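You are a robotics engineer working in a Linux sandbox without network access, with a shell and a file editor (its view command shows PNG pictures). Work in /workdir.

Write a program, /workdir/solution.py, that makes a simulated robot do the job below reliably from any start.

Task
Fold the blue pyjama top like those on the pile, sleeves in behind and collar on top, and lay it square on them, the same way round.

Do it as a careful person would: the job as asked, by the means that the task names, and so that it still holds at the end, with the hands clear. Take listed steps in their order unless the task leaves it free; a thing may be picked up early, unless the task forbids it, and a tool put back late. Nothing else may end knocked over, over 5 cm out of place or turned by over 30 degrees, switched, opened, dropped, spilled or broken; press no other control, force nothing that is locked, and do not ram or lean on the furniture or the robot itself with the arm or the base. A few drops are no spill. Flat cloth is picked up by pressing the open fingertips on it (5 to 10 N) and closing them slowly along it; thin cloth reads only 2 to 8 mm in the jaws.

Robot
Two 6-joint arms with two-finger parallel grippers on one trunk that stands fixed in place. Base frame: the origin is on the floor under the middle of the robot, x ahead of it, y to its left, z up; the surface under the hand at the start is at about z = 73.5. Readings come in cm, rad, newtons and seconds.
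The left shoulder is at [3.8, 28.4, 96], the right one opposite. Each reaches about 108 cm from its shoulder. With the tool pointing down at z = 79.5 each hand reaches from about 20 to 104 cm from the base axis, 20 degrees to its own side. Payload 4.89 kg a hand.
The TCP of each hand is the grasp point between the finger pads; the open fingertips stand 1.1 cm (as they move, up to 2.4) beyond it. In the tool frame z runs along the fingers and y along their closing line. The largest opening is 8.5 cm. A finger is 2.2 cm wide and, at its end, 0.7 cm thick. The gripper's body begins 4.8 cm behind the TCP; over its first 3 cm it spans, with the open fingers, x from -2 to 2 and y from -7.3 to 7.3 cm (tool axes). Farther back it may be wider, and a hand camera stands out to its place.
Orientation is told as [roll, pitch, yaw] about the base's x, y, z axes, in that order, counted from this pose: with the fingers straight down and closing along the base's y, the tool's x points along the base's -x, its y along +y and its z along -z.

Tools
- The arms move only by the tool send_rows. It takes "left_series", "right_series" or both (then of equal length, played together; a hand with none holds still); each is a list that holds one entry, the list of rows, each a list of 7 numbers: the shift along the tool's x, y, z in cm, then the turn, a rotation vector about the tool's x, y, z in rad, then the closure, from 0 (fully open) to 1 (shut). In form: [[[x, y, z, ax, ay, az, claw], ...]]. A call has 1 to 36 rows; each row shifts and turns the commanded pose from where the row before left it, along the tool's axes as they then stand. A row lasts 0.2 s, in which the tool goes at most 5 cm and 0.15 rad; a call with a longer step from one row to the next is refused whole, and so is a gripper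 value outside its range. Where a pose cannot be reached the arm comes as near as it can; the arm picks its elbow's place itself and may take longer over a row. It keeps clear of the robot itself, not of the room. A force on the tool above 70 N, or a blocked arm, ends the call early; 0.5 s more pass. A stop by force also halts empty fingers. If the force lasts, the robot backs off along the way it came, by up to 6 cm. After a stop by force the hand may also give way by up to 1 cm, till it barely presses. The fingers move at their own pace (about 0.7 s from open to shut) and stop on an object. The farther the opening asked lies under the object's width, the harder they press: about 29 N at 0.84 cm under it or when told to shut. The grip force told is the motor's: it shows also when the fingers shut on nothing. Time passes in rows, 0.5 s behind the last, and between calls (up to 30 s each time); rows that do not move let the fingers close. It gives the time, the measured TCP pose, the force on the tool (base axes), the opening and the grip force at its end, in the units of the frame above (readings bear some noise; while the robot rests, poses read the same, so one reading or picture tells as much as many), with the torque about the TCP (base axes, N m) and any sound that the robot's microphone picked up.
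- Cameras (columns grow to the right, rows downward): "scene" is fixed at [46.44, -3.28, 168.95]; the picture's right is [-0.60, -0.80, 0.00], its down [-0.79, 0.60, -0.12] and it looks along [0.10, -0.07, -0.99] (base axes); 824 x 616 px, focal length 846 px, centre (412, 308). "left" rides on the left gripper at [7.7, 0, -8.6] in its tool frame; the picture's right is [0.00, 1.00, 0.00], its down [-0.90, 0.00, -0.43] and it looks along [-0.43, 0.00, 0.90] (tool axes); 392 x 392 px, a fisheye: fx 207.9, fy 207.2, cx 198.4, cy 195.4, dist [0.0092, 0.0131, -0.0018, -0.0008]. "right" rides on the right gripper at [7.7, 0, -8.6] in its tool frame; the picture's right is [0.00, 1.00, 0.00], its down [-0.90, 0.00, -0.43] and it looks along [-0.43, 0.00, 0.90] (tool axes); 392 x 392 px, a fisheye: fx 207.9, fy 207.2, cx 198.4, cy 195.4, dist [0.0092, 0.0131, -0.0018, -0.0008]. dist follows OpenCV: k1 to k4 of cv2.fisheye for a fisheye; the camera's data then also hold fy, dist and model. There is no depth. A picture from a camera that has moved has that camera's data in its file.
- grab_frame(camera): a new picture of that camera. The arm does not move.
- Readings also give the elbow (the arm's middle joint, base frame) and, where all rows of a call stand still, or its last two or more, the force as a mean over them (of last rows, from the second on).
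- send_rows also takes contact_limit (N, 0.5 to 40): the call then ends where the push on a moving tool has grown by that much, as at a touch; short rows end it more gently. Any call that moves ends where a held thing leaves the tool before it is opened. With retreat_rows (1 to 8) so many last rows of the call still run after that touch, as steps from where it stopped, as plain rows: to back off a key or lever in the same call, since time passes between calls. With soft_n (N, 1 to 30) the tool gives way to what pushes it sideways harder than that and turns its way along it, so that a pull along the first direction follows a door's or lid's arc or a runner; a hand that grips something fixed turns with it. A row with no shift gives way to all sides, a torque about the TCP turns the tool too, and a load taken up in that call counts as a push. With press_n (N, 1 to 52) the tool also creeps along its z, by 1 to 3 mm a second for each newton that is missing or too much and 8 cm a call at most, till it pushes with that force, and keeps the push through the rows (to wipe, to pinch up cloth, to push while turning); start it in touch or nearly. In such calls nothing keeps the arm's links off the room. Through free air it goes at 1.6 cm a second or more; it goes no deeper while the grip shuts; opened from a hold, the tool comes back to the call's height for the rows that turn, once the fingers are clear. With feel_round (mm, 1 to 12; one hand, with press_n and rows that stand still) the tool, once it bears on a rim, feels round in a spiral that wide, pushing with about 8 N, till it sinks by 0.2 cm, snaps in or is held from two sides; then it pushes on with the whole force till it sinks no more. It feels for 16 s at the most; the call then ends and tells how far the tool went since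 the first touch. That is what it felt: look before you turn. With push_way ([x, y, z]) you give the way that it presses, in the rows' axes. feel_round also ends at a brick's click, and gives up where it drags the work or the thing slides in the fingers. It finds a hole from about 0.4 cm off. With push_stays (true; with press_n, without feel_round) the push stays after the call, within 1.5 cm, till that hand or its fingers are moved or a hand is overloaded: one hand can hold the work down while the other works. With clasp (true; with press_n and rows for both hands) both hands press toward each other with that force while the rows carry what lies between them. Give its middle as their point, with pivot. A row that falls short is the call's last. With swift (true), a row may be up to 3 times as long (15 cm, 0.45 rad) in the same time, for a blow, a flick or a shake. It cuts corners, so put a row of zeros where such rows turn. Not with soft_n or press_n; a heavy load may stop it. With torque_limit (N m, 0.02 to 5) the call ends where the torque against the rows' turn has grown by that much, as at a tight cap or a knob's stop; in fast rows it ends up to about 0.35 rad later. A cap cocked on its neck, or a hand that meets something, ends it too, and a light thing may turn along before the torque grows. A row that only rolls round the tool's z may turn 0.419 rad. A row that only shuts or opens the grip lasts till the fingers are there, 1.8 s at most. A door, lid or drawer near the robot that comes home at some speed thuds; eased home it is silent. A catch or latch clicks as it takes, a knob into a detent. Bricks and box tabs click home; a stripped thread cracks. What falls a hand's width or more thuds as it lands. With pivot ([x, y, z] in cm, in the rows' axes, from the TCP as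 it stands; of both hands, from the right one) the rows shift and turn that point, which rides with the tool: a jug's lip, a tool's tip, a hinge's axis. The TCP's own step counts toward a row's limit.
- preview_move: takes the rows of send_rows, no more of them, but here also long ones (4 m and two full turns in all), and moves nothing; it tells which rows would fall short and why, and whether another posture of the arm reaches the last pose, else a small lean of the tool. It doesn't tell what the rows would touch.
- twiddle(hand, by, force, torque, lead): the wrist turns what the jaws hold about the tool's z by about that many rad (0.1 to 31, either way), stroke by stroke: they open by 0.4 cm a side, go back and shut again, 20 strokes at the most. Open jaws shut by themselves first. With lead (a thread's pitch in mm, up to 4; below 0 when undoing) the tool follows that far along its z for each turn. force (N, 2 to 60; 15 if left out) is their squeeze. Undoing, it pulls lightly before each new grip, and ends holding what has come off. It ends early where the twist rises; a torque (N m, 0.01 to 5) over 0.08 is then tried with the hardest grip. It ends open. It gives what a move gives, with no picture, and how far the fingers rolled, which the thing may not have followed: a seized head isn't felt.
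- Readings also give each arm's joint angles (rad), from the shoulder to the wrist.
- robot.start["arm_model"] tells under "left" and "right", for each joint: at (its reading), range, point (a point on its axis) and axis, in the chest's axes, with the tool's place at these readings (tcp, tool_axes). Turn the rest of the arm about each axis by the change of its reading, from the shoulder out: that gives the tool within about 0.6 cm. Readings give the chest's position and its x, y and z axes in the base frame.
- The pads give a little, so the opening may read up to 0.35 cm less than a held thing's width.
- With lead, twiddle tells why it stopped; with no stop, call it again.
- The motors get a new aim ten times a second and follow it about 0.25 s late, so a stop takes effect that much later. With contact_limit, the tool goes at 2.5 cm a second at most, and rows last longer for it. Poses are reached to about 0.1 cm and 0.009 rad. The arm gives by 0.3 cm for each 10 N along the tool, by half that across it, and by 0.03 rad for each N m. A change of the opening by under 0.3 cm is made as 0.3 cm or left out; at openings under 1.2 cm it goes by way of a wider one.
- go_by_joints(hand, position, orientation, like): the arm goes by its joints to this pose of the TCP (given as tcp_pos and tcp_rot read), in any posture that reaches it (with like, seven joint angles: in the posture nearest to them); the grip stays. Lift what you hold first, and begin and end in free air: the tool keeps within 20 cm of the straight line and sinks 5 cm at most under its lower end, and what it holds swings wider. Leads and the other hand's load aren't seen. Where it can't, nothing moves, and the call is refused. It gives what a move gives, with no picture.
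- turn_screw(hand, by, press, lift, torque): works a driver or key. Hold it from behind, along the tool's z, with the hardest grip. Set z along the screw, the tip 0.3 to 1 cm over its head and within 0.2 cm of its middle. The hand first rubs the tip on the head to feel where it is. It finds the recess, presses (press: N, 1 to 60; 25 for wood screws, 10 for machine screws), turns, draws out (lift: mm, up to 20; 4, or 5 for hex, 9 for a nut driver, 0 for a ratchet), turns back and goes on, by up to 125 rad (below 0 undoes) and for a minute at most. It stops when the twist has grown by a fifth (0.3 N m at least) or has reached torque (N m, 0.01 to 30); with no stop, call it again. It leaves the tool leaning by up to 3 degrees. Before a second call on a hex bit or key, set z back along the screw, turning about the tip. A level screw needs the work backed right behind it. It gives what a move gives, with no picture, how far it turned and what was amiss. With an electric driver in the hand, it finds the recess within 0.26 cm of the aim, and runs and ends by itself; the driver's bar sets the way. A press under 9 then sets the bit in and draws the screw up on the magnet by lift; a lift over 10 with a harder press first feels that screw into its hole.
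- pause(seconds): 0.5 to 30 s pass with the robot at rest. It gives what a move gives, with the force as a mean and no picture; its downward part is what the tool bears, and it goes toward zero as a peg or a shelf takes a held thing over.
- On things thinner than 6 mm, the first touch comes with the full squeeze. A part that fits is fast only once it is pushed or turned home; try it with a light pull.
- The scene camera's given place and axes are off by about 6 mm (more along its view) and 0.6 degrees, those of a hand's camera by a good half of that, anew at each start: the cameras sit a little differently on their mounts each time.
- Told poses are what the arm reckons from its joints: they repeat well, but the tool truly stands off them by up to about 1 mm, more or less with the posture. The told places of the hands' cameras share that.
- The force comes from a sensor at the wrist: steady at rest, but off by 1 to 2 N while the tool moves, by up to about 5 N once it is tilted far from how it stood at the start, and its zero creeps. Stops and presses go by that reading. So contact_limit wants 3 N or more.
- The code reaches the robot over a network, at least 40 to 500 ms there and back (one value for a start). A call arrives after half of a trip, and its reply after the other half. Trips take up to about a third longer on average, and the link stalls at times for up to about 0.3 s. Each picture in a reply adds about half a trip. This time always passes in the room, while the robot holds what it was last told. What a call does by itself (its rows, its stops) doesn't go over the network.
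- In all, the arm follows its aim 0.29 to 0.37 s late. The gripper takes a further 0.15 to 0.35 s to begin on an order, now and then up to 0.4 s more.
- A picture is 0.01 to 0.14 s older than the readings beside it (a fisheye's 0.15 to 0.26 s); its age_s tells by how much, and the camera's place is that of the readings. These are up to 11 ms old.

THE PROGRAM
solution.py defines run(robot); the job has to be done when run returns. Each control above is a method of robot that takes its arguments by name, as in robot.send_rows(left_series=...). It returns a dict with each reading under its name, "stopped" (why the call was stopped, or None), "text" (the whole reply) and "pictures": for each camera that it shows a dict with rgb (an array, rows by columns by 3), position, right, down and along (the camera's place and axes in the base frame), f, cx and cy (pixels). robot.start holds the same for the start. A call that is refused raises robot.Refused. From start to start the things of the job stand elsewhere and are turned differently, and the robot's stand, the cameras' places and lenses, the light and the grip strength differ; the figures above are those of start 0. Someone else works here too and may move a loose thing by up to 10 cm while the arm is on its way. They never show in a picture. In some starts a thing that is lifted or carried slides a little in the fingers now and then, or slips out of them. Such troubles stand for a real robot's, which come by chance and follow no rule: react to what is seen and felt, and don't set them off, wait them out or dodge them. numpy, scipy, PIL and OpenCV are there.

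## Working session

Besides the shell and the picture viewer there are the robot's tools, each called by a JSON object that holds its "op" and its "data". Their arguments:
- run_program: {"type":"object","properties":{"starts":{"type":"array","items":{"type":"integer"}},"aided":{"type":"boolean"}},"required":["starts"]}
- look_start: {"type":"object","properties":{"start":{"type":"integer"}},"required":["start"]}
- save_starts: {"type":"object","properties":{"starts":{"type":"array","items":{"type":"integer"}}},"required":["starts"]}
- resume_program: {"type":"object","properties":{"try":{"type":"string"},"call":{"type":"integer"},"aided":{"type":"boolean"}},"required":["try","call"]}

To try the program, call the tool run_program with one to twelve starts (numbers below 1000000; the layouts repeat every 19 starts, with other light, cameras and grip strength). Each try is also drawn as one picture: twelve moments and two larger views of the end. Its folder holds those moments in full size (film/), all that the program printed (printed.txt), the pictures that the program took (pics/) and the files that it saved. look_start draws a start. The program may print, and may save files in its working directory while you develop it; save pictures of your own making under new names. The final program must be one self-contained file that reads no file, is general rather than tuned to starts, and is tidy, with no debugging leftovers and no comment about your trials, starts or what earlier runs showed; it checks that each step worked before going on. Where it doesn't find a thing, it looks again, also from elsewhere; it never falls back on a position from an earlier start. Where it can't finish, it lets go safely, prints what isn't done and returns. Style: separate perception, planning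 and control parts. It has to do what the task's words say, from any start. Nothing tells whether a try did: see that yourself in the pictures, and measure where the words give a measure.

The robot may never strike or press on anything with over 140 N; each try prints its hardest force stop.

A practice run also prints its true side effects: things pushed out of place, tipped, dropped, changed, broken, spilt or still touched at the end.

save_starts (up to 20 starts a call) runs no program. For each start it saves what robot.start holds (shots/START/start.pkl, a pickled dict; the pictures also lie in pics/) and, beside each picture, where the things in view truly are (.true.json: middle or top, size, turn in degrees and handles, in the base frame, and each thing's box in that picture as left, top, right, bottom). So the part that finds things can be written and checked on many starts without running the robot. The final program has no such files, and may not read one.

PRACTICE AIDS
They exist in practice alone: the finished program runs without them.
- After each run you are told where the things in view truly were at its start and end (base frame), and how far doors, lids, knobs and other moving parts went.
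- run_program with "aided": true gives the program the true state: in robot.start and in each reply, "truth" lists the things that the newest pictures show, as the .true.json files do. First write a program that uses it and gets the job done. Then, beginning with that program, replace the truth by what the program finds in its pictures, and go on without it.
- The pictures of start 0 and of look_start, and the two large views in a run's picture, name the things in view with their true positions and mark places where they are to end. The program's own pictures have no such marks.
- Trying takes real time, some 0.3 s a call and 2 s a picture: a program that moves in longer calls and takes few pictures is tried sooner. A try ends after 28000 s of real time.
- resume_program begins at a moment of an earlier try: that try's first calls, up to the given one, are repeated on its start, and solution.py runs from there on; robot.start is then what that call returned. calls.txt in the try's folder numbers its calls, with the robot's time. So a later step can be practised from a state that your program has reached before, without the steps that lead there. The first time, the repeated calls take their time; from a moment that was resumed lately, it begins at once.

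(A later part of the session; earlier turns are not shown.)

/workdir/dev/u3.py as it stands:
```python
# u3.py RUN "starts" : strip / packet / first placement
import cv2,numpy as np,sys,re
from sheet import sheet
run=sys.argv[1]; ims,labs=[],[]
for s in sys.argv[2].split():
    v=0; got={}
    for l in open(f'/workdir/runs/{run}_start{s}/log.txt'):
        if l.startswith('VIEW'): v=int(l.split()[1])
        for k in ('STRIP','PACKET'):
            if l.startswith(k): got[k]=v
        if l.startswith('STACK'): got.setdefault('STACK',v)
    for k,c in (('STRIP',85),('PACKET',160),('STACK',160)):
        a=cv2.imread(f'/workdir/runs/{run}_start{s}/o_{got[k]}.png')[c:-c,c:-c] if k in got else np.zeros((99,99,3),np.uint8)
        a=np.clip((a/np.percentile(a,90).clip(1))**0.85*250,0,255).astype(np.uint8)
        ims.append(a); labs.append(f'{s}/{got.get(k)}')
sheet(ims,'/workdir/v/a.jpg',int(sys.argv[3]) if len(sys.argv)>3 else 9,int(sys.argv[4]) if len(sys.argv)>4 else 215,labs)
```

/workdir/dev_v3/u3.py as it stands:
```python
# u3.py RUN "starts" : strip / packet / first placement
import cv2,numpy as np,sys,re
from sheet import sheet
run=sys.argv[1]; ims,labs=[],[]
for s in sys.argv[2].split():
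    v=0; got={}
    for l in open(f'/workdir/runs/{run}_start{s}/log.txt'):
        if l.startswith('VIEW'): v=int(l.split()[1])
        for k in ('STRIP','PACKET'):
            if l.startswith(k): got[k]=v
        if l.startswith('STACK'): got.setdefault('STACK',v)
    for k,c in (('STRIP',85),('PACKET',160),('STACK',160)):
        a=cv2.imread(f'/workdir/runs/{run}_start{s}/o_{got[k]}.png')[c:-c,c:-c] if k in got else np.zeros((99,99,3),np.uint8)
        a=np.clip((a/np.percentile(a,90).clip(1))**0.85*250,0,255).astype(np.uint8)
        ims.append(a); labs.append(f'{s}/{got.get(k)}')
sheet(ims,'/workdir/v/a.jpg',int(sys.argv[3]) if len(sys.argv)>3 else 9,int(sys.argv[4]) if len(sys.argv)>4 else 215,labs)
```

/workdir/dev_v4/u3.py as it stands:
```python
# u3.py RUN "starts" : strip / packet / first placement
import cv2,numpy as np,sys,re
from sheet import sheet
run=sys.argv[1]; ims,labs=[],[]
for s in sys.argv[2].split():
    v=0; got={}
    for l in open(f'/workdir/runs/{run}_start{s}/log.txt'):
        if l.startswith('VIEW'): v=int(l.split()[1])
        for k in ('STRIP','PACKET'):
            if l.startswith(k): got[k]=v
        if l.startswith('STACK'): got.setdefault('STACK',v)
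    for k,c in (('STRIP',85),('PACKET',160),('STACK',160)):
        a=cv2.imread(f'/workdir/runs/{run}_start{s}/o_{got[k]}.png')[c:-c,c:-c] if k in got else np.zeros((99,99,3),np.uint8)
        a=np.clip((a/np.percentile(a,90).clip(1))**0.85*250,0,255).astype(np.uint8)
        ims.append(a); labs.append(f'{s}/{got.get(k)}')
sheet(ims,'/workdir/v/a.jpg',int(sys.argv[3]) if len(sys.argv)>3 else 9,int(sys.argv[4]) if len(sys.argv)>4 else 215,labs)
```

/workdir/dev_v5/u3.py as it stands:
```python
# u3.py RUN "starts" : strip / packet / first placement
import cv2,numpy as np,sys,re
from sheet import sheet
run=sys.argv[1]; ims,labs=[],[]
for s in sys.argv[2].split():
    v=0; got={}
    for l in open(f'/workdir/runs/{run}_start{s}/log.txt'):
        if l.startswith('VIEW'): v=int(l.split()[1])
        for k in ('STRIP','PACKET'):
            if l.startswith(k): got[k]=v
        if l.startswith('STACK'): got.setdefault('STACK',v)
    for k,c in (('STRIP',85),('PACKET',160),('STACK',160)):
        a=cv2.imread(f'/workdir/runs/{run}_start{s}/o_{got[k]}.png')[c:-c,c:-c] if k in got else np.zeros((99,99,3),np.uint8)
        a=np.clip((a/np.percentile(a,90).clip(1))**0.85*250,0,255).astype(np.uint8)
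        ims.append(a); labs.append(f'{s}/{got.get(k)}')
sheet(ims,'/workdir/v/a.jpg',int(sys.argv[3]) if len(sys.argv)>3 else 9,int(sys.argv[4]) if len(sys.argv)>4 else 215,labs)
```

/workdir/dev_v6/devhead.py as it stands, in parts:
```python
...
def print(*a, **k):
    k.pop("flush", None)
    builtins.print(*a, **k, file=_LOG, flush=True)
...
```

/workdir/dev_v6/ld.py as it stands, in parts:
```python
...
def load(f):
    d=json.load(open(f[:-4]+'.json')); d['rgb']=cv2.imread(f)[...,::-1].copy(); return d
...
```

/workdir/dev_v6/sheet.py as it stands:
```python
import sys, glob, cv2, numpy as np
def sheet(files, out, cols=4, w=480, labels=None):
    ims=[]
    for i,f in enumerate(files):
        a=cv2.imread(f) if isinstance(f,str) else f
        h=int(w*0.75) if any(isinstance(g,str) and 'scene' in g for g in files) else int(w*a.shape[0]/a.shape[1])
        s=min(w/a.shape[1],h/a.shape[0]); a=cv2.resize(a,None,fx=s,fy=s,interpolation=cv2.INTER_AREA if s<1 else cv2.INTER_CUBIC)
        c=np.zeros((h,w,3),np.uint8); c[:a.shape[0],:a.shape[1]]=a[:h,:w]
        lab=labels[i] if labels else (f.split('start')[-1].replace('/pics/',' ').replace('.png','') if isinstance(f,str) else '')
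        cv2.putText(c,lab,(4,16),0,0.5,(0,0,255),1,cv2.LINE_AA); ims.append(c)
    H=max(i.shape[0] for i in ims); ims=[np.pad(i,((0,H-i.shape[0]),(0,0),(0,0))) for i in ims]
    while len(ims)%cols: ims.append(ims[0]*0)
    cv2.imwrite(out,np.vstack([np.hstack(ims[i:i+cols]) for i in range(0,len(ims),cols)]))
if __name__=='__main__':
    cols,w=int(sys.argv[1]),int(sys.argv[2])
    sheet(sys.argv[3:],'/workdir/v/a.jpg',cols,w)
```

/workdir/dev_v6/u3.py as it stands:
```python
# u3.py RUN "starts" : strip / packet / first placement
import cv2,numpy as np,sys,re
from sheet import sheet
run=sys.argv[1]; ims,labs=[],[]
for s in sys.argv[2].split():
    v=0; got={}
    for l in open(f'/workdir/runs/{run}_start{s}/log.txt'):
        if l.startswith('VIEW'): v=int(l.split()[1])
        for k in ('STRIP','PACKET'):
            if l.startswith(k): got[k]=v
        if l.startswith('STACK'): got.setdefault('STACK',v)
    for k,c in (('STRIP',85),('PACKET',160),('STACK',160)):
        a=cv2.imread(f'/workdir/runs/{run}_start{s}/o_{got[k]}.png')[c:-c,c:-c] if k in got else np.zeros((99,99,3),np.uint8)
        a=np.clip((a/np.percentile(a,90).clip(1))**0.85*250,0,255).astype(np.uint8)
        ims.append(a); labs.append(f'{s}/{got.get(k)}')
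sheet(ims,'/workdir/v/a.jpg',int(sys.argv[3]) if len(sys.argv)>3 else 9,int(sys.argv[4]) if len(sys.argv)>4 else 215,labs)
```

View /workdir/v/a.jpg

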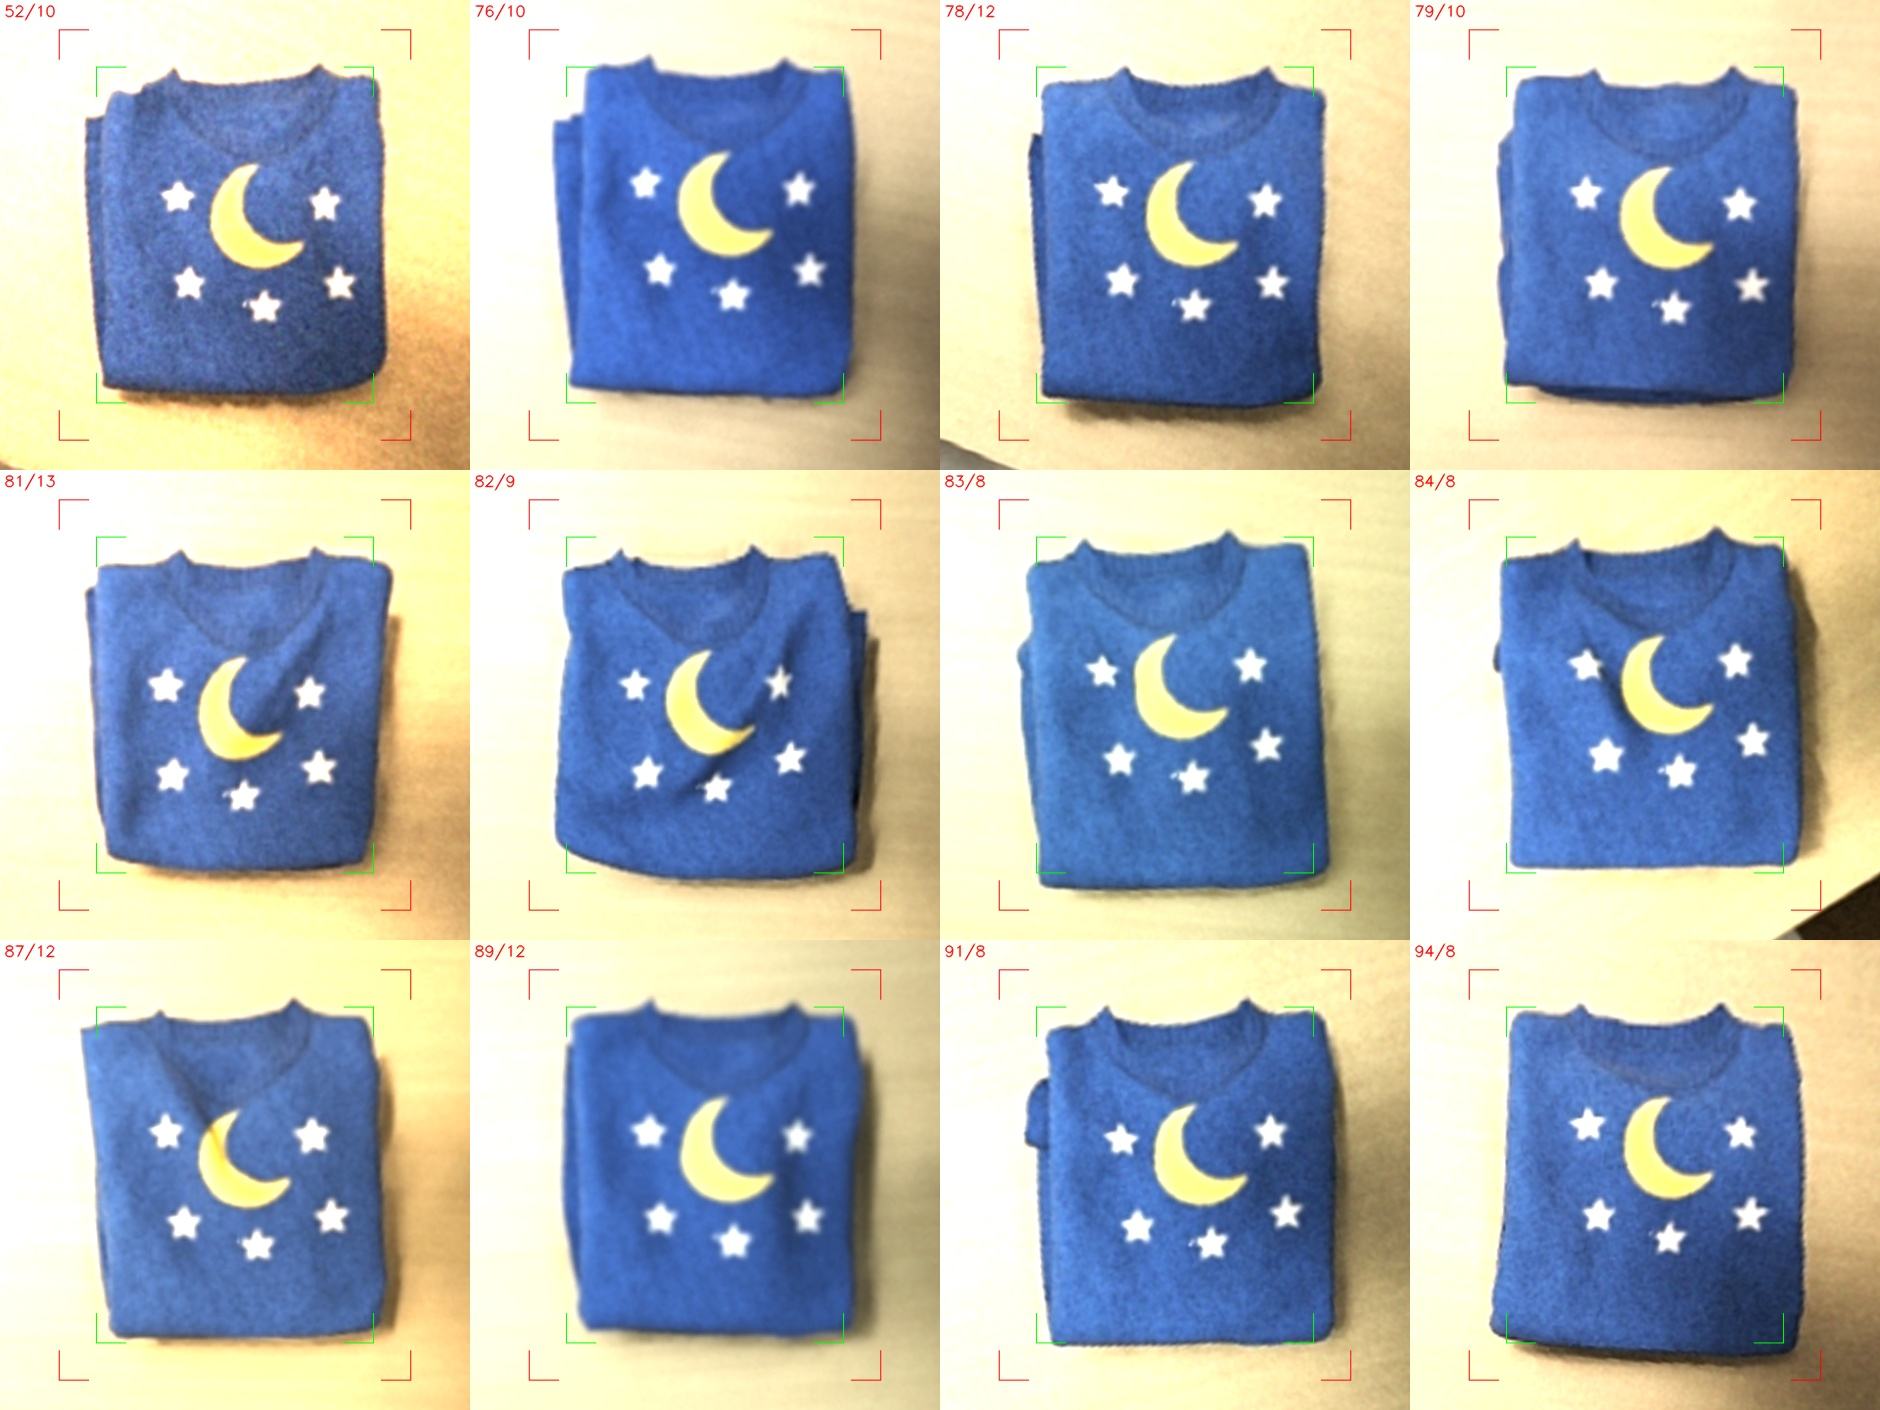

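```bash
cd /workdir/runs; ls 022_start78 | head -60; ls 022_start78/pics | tail -5; tail -5 022_start78/printed.txt; cat 022_start78/pics/$(ls 022_start78/pics | grep true | tail -1) | head -80; grep -h "^TRUE" 022_start*/log.txt
```

```text
calib.pkl
calls.txt
cam_1.pkl
cam_10.pkl
cam_11.pkl
cam_12.pkl
cam_2.pkl
cam_3.pkl
cam_4.pkl
cam_5.pkl
cam_6.pkl
cam_7.pkl
cam_8.pkl
cam_9.pkl
film
film.png
log.txt
o_1.png
o_10.png
o_11.png
o_12.png
o_2.png
o_3.png
o_4.png
o_5.png
o_6.png
o_7.png
o_8.png
o_9.png
o_end.png
pics
printed.txt
solution.py
tow.pkl
164_right.png
167_right.json
167_right.png
177_right.json
177_right.png
TRUE pile [(array([-0.37, -0.06]), -70.0), (array([-0.29,  0.45]), -72.0)] corners [-9.26 -9.08] [10.82 -9.15] [ 7.97 10.51] [-10.38   9.2 ] neck [10.84 -0.33] 77.8 own [7.64 5.2 ] [ 8.28 -2.69] [-0.   -1.17] [ 2.36 -1.71] top 81.4
TRUE pile [(array([-0.07, -0.18]), -80.0), (array([0.02, 0.92]), -82.0)] corners [-10.77  -8.66] [11.16 -9.28] [10.76  8.05] [-10.02   9.38] neck [11.06 -0.63] 77.8 own [7.69 6.16] [ 5.47 -4.11] [1.63 1.74] [ 2.47 -4.4 ] top 80.9
TRUE pile [(array([ 0.15, -0.2 ]), -67.0), (array([-0.05,  0.1 ]), -69.0)] corners [-9.85 -9.4 ] [  9.74 -10.33] [10.14  9.06] [-10.53   8.71] neck [10.75 -1.3 ] 77.8 own [6.88 4.69] [ 6.25 -3.2 ] [-0.23 -1.31] [ 3.52 -3.99] top 81.4
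TRUE pile [(array([-0.77, -0.55]), -90.0), (array([-0.45,  0.04]), -91.0)] corners [-9.6 -8.8] [10.8 -9.6] [10.1  9.4] [-9.6  9.4] neck [11.2 -0.3] 78.1 own [9.9 7.2] [ 8.7 -4.1] [2.7 3.7] [ 2.4 -2.4] top 81.3
TRUE pile [(array([-0.89, -0.22]), -89.0), (array([-0.57,  0.27]), -91.0)] corners [ 10.2  -11.38] [9.77 9.63] [-8.46  8.25] [-9.35 -8.64] neck [11.46 -2.2 ] 78.5 own [10.6   5.42] [10.13 -4.08] [4.65 2.62] [ 2.47 -1.54] top 81.5
TRUE pile [(array([-0.89, -0.22]), -89.0), (array([-0.57,  0.27]), -91.0)] corners [-9.75 -8.43] [ 9.74 -9.27] [ 8.49 10.85] [-9.66  8.37] neck [10.2  -0.28] 78.4 own [9.52 6.63] [ 9.74 -3.37] [3.86 3.43] [ 1.98 -0.93] top 81.6
TRUE pile [(array([-0.01,  0.11]), -88.0), (array([-0.1 ,  0.51]), -91.0)] corners [-10.36 -10.24] [ 10.24 -10.36] [10.19  8.15] [-9.67  9.54] neck [11.   -0.08] 77.8 own [8.33 3.71] [ 6.13 -5.12] [4.81 0.13] [ 1.01 -2.54] top 81.0
TRUE pile [(array([-0.01,  0.11]), -88.0), (array([-0.1 ,  0.51]), -91.0)] corners [-10.65  -9.83] [ 9.71 -8.34] [8.54 9.51] [-10.3    8.86] neck [9.65 1.26] 77.8 own [7.76 4.33] [ 5.83 -4.91] [4.42 0.55] [ 0.54 -1.82] top 81.0
TRUE pile [(array([ 0.02, -0.14]), -84.0), (array([0.09, 0.56]), -87.0)] corners [-10.9   -9.92] [10.52 -8.95] [ 8.9  10.02] [-12.01   9.11] neck [10.58  1.2 ] 77.8 own [1.36 9.11] [ 3.88 -4.23] [ 2.05 -0.62] [ 1.97 -3.22] top 81.2
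TRUE pile [(array([-0.13,  0.1 ]), -122.0), (array([-0.72,  0.68]), -125.0)] corners [10.85 -9.25] [9.02 9.53] [-10.85   9.25] [-10.82  -9.48] neck [10.66  0.3 ] 77.8 own [ 2.36 10.56] [ 2.53 -6.32] [3.75 4.  ] [ 0.42 -0.68] top 81.1
TRUE pile [(array([-0.07, -0.01]), -89.0), (array([-0.16,  0.39]), -91.0)] corners [-10.07  -9.43] [10.65 -8.69] [ 9.38 10.24] [-10.96   8.09] neck [10.92  0.91] 77.8 own [7.48 4.67] [ 6.25 -2.81] [ 0.65 -2.71] [0.54 7.99] top 81.3
TRUE pile [(array([-0.04, -0.05]), -94.0), (array([-0.14, -0.06]), -96.0)] corners [ 10.24 -10.31] [10.01  8.82] [-10.37   7.8 ] [-10.37  -9.45] neck [11.11 -1.23] 77.8 own [8.74 5.42] [ 6.93 -4.53] [ 0.84 -2.05] [ 3.58 -3.96] top 80.9
TRUE pile [(array([-0.03,  0.12]), -105.0), (array([-0.28,  0.26]), -107.0)] corners [11.08 -9.66] [9.24 8.79] [-11.66   8.37] [-10.82  -9.84] neck [10.53  0.13] 77.8 own [ 2.01 10.27] [ 5.16 -5.35] [ 0.78 -2.9 ] [ 1.43 -4.17] top 80.9
TRUE pile [(array([ 0.15, -0.16]), -82.0), (array([0.25, 0.63]), -85.0)] corners [-11.83  -9.45] [10.13 -9.81] [10.05  8.99] [-10.43  10.55] neck [10.75 -0.4 ] 77.8 own [5.35 3.59] [ 4.65 -6.41] [1.83 2.27] [ 2.21 -2.23] top 81.0cat: 022_start78/pics/: Is a directory
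```

```bash
cd /workdir/runs; python3 - <<'E'
import json,glob
f=sorted(glob.glob('/workdir/shots/*/pics/*scene*.true.json'))[0]
print(f); 
for x in json.load(open(f)) if isinstance(json.load(open(f)),list) else [json.load(open(f))]:
    print(json.dumps(x)[:900])
E
ls /workdir/runs | tail -30; cat 022_start78/printed.txt | tail; tail -3 022_start78/calls.txt
```

```text
/workdir/shots/0/pics/000_scene.true.json
{"time_s": 0.0, "things": [{"name": "blue pyjama top", "centre": [66.6, -9.2, 77.0], "corners": [[70.4, -17.4, 73.7], [75.8, -2.0, 74.6], [60.0, 0.1, 73.6], [57.0, -15.4, 74.0]], "top_z": 85.2, "own_corners": [[67.8, -13.7, 73.8], [67.9, -9.5, 73.6], [73.1, -3.6, 73.6], [56.7, -12.7, 73.6]], "lies_open": 0.21, "neck": [64.4, -4.1, 74.1], "box": [248, 164, 448, 338]}, {"name": "folded pyjama top", "centre": [72.1, -53.6, 76.6], "size": [18.9, 22.9, 2.1], "yaw": -80.0, "tilt": 0, "foot_top_z": [75.6, 77.7], "box": [578, 0, 723, 79]}, {"name": "folded pyjama top", "centre": [72.0, -52.6, 74.5], "size": [18.9, 22.9, 2.1], "yaw": -82.0, "tilt": 0, "foot_top_z": [73.3, 75.7], "box": [526, 0, 728, 93]}, {"name": "grey paperback book", "centre": [93.0, 47.0, 105.5], "size": [12.9, 19.8, 1.0], "yaw": -84.0, "tilt": 0, "foot_top_z": [105.0, 106.0]}, {"name": "front half of the grey paperback book"
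020_start33
020_start34
020_start35
020_start36
020_start37
020_start38
021_start42
021_start45
021_start47
021_start48
021_start52
021_start53
021_start54
021_start57
021_start58
021_start69
021_start74
021_start75
022_start52
022_start76
022_start78
022_start79
022_start81
022_start82
022_start83
022_start84
022_start87
022_start89
022_start91
022_start94
142 341.1 s send_rows
143 341.3 s grab_frame
144 344.3 s send_rows
```

View /workdir/runs/022_start78/film.png

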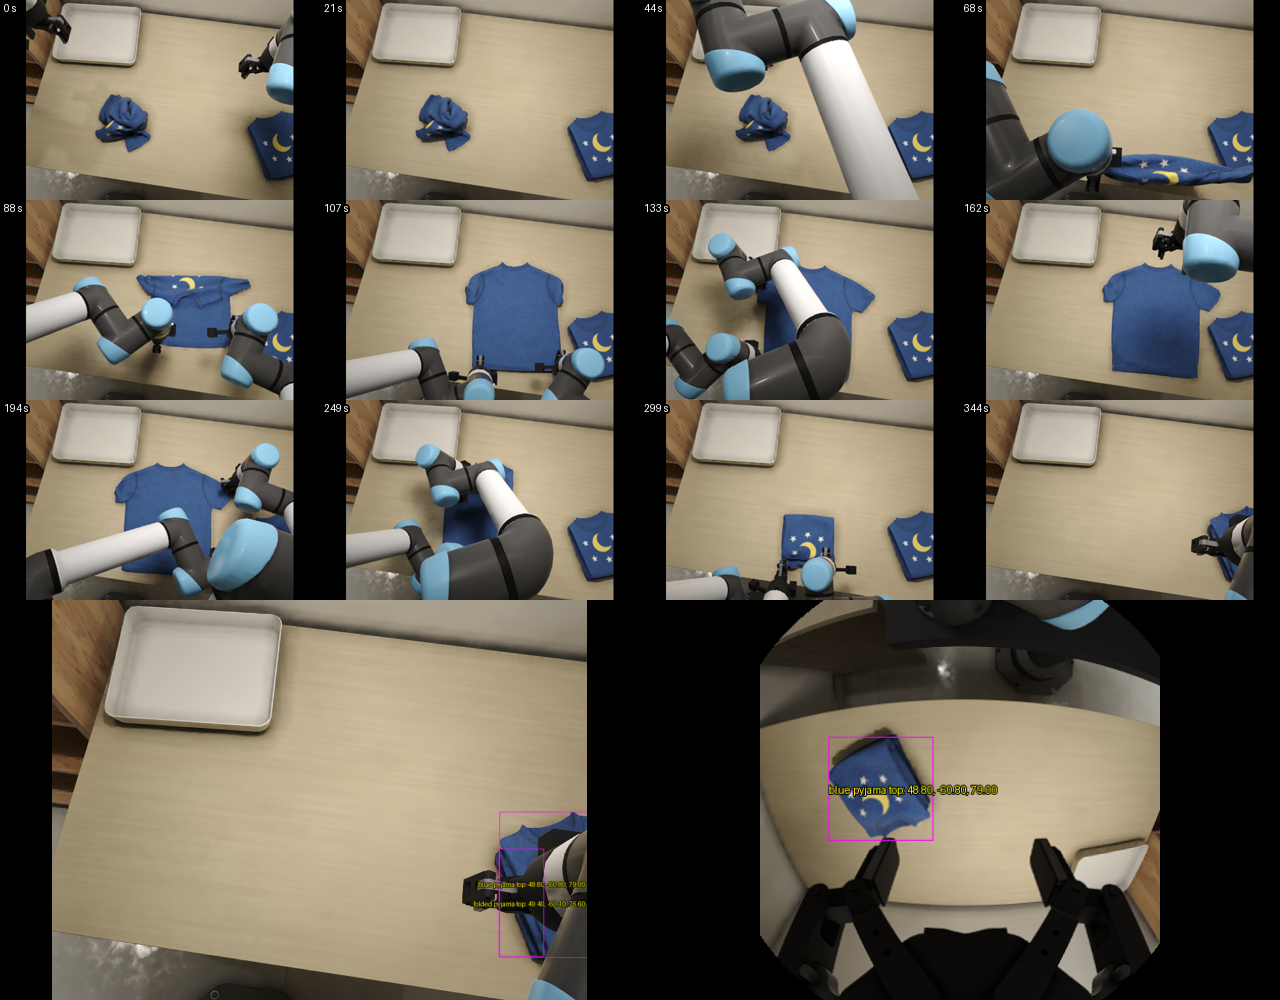

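```bash
cd /workdir/dev; python3 u3.py 022 "81 82 84 87 76 52" 6 310; for s in 81 82 84 87 76 52; do echo == $s; grep -E "^(INSET|STRIP|PACKET|PLAN|TOW|STACK)" ../runs/022_start$s/log.txt | tail -9 | cut -c1-170; done
```

```text
== 81
STRIP [ 34.21 -20.9 ] -0.00 L 42.8 w 17.8
INSET 0.0 drawn 5.8
PLAN twists 1 cost 0.55
PACKET [ 58.57 -20.38] 3.14 L 22.2 w 18.3 marks [ 9.63 -0.02] []
TOW cost 6.32 n 94 [ 0.02  0.4   1.39  4.58 12.66 32.32 71.56 95.29] lever 33.3 trim -0.7
PLAN twists 1 cost 0.44
STACK union [-11.37 -11.39] [11.38  9.11] ('miss 4.0', array([ 0.56, -2.36]), 'turn -7.9') over 2.1
PLAN twists 1 cost 0.05
STACK union [-11.45 -10.38] [10.49 10.2 ] ('miss 1.4', array([-1.01, -0.27]), 'turn -2.1') over 1.1
== 82
STRIP [ 20.1  -17.74] -0.03 L 43.2 w 19.0
INSET 0.0 drawn 11.2
PLAN twists 1 cost 0.72
PACKET [ 50.95 -18.14] 3.07 L 23.3 w 20.1 marks [10.55  0.03] []
TOW cost 4.80 n 96 [ 0.01  0.3   1.04  3.42  9.49 24.53 57.27 80.31] lever 34.8 trim -0.5
PLAN twists 1 cost 0.40
STACK union [-11.06 -11.12] [11.99  9.5 ] ('miss 3.3', array([ 0.61, -2.11]), 'turn -5.8') over 1.8
PLAN twists 1 cost 0.08
STACK union [-11.77 -10.62] [10.63 10.25] ('miss 1.3', array([-0.77, -0.36]), 'turn -3.0') over 1.3
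== 84
PLAN twists 1 cost 0.13
PLAN twists 1 cost 0.13
STRIP [ 33.27 -19.17] -0.08 L 40.3 w 18.7
INSET 0.0 drawn 8.6
PLAN twists 1 cost 0.54
PACKET [ 58.33 -19.76] 3.10 L 22.7 w 19.6 marks [10.4  -0.21] []
TOW cost 8.72 n 117 [  0.04   0.54   1.85   6.11  16.8   42.03  86.81 106.83] lever 34.9 trim -0.9
PLAN twists 1 cost 0.94
STACK union [-11.23 -10.56] [11.66 10.4 ] ('miss 1.7', array([ 0.17, -1.36]), 'turn -1.5') over 1.2
== 87
PLAN twists 1 cost 0.13
PLAN twists 1 cost 0.13
STRIP [ 33.85 -21.31] 0.01 L 43.6 w 18.4
INSET 0.0 drawn 5.4
PLAN twists 1 cost 0.54
PACKET [ 59.31 -20.17] -3.12 L 23.2 w 18.6 marks [10.62  0.43] []
TOW cost 5.57 n 102 [-0.01  0.44  1.63  5.47 15.13 37.4  71.28 93.35] lever 32.5 trim -0.9
PLAN twists 1 cost 1.08
STACK union [-11.08 -10.2 ] [11.66 10.51] ('miss 1.5', array([ 0.09, -1.3 ]), 'turn -1.1') over 1.3
== 76
PLAN twists 1 cost 0.13
PLAN twists 1 cost 0.13
STRIP [38.36 -8.8 ] -0.04 L 43.1 w 18.4
INSET 0.5 drawn 6.7
PLAN twists 1 cost 0.31
PACKET [64.4  -9.53] 3.11 L 22.9 w 19.0 marks [10.85 -0.06] []
TOW cost 7.48 n 88 [  0.01   0.66   2.35   7.83  21.51  50.99  83.11 101.23] lever 33.6 trim -1.2
PLAN twists 1 cost 1.24
STACK union [-11.09 -10.29] [12.   10.18] ('miss 2.1', array([ 0.47, -1.6 ]), 'turn -2.4') over 0.8
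== 52
PLAN twists 1 cost 0.27
PLAN twists 1 cost 0.22
STRIP [ 23.23 -18.4 ] 0.05 L 42.8 w 18.6
INSET 0.0 drawn 8.5
PLAN twists 1 cost 0.78
PACKET [ 51.07 -16.47] -3.10 L 22.5 w 18.5 marks [ 9.68 -0.14] []
TOW cost 10.43 n 73 [  0.03   0.26   0.87   2.82   8.47  34.48  78.48 107.41] lever 33.3 trim -0.4
PLAN twists 1 cost 0.36
STACK union [-10.91 -10.31] [11.33 10.24] ('miss 1.8', array([ 0.45, -1.43]), 'turn -2.0') over 1.0
```

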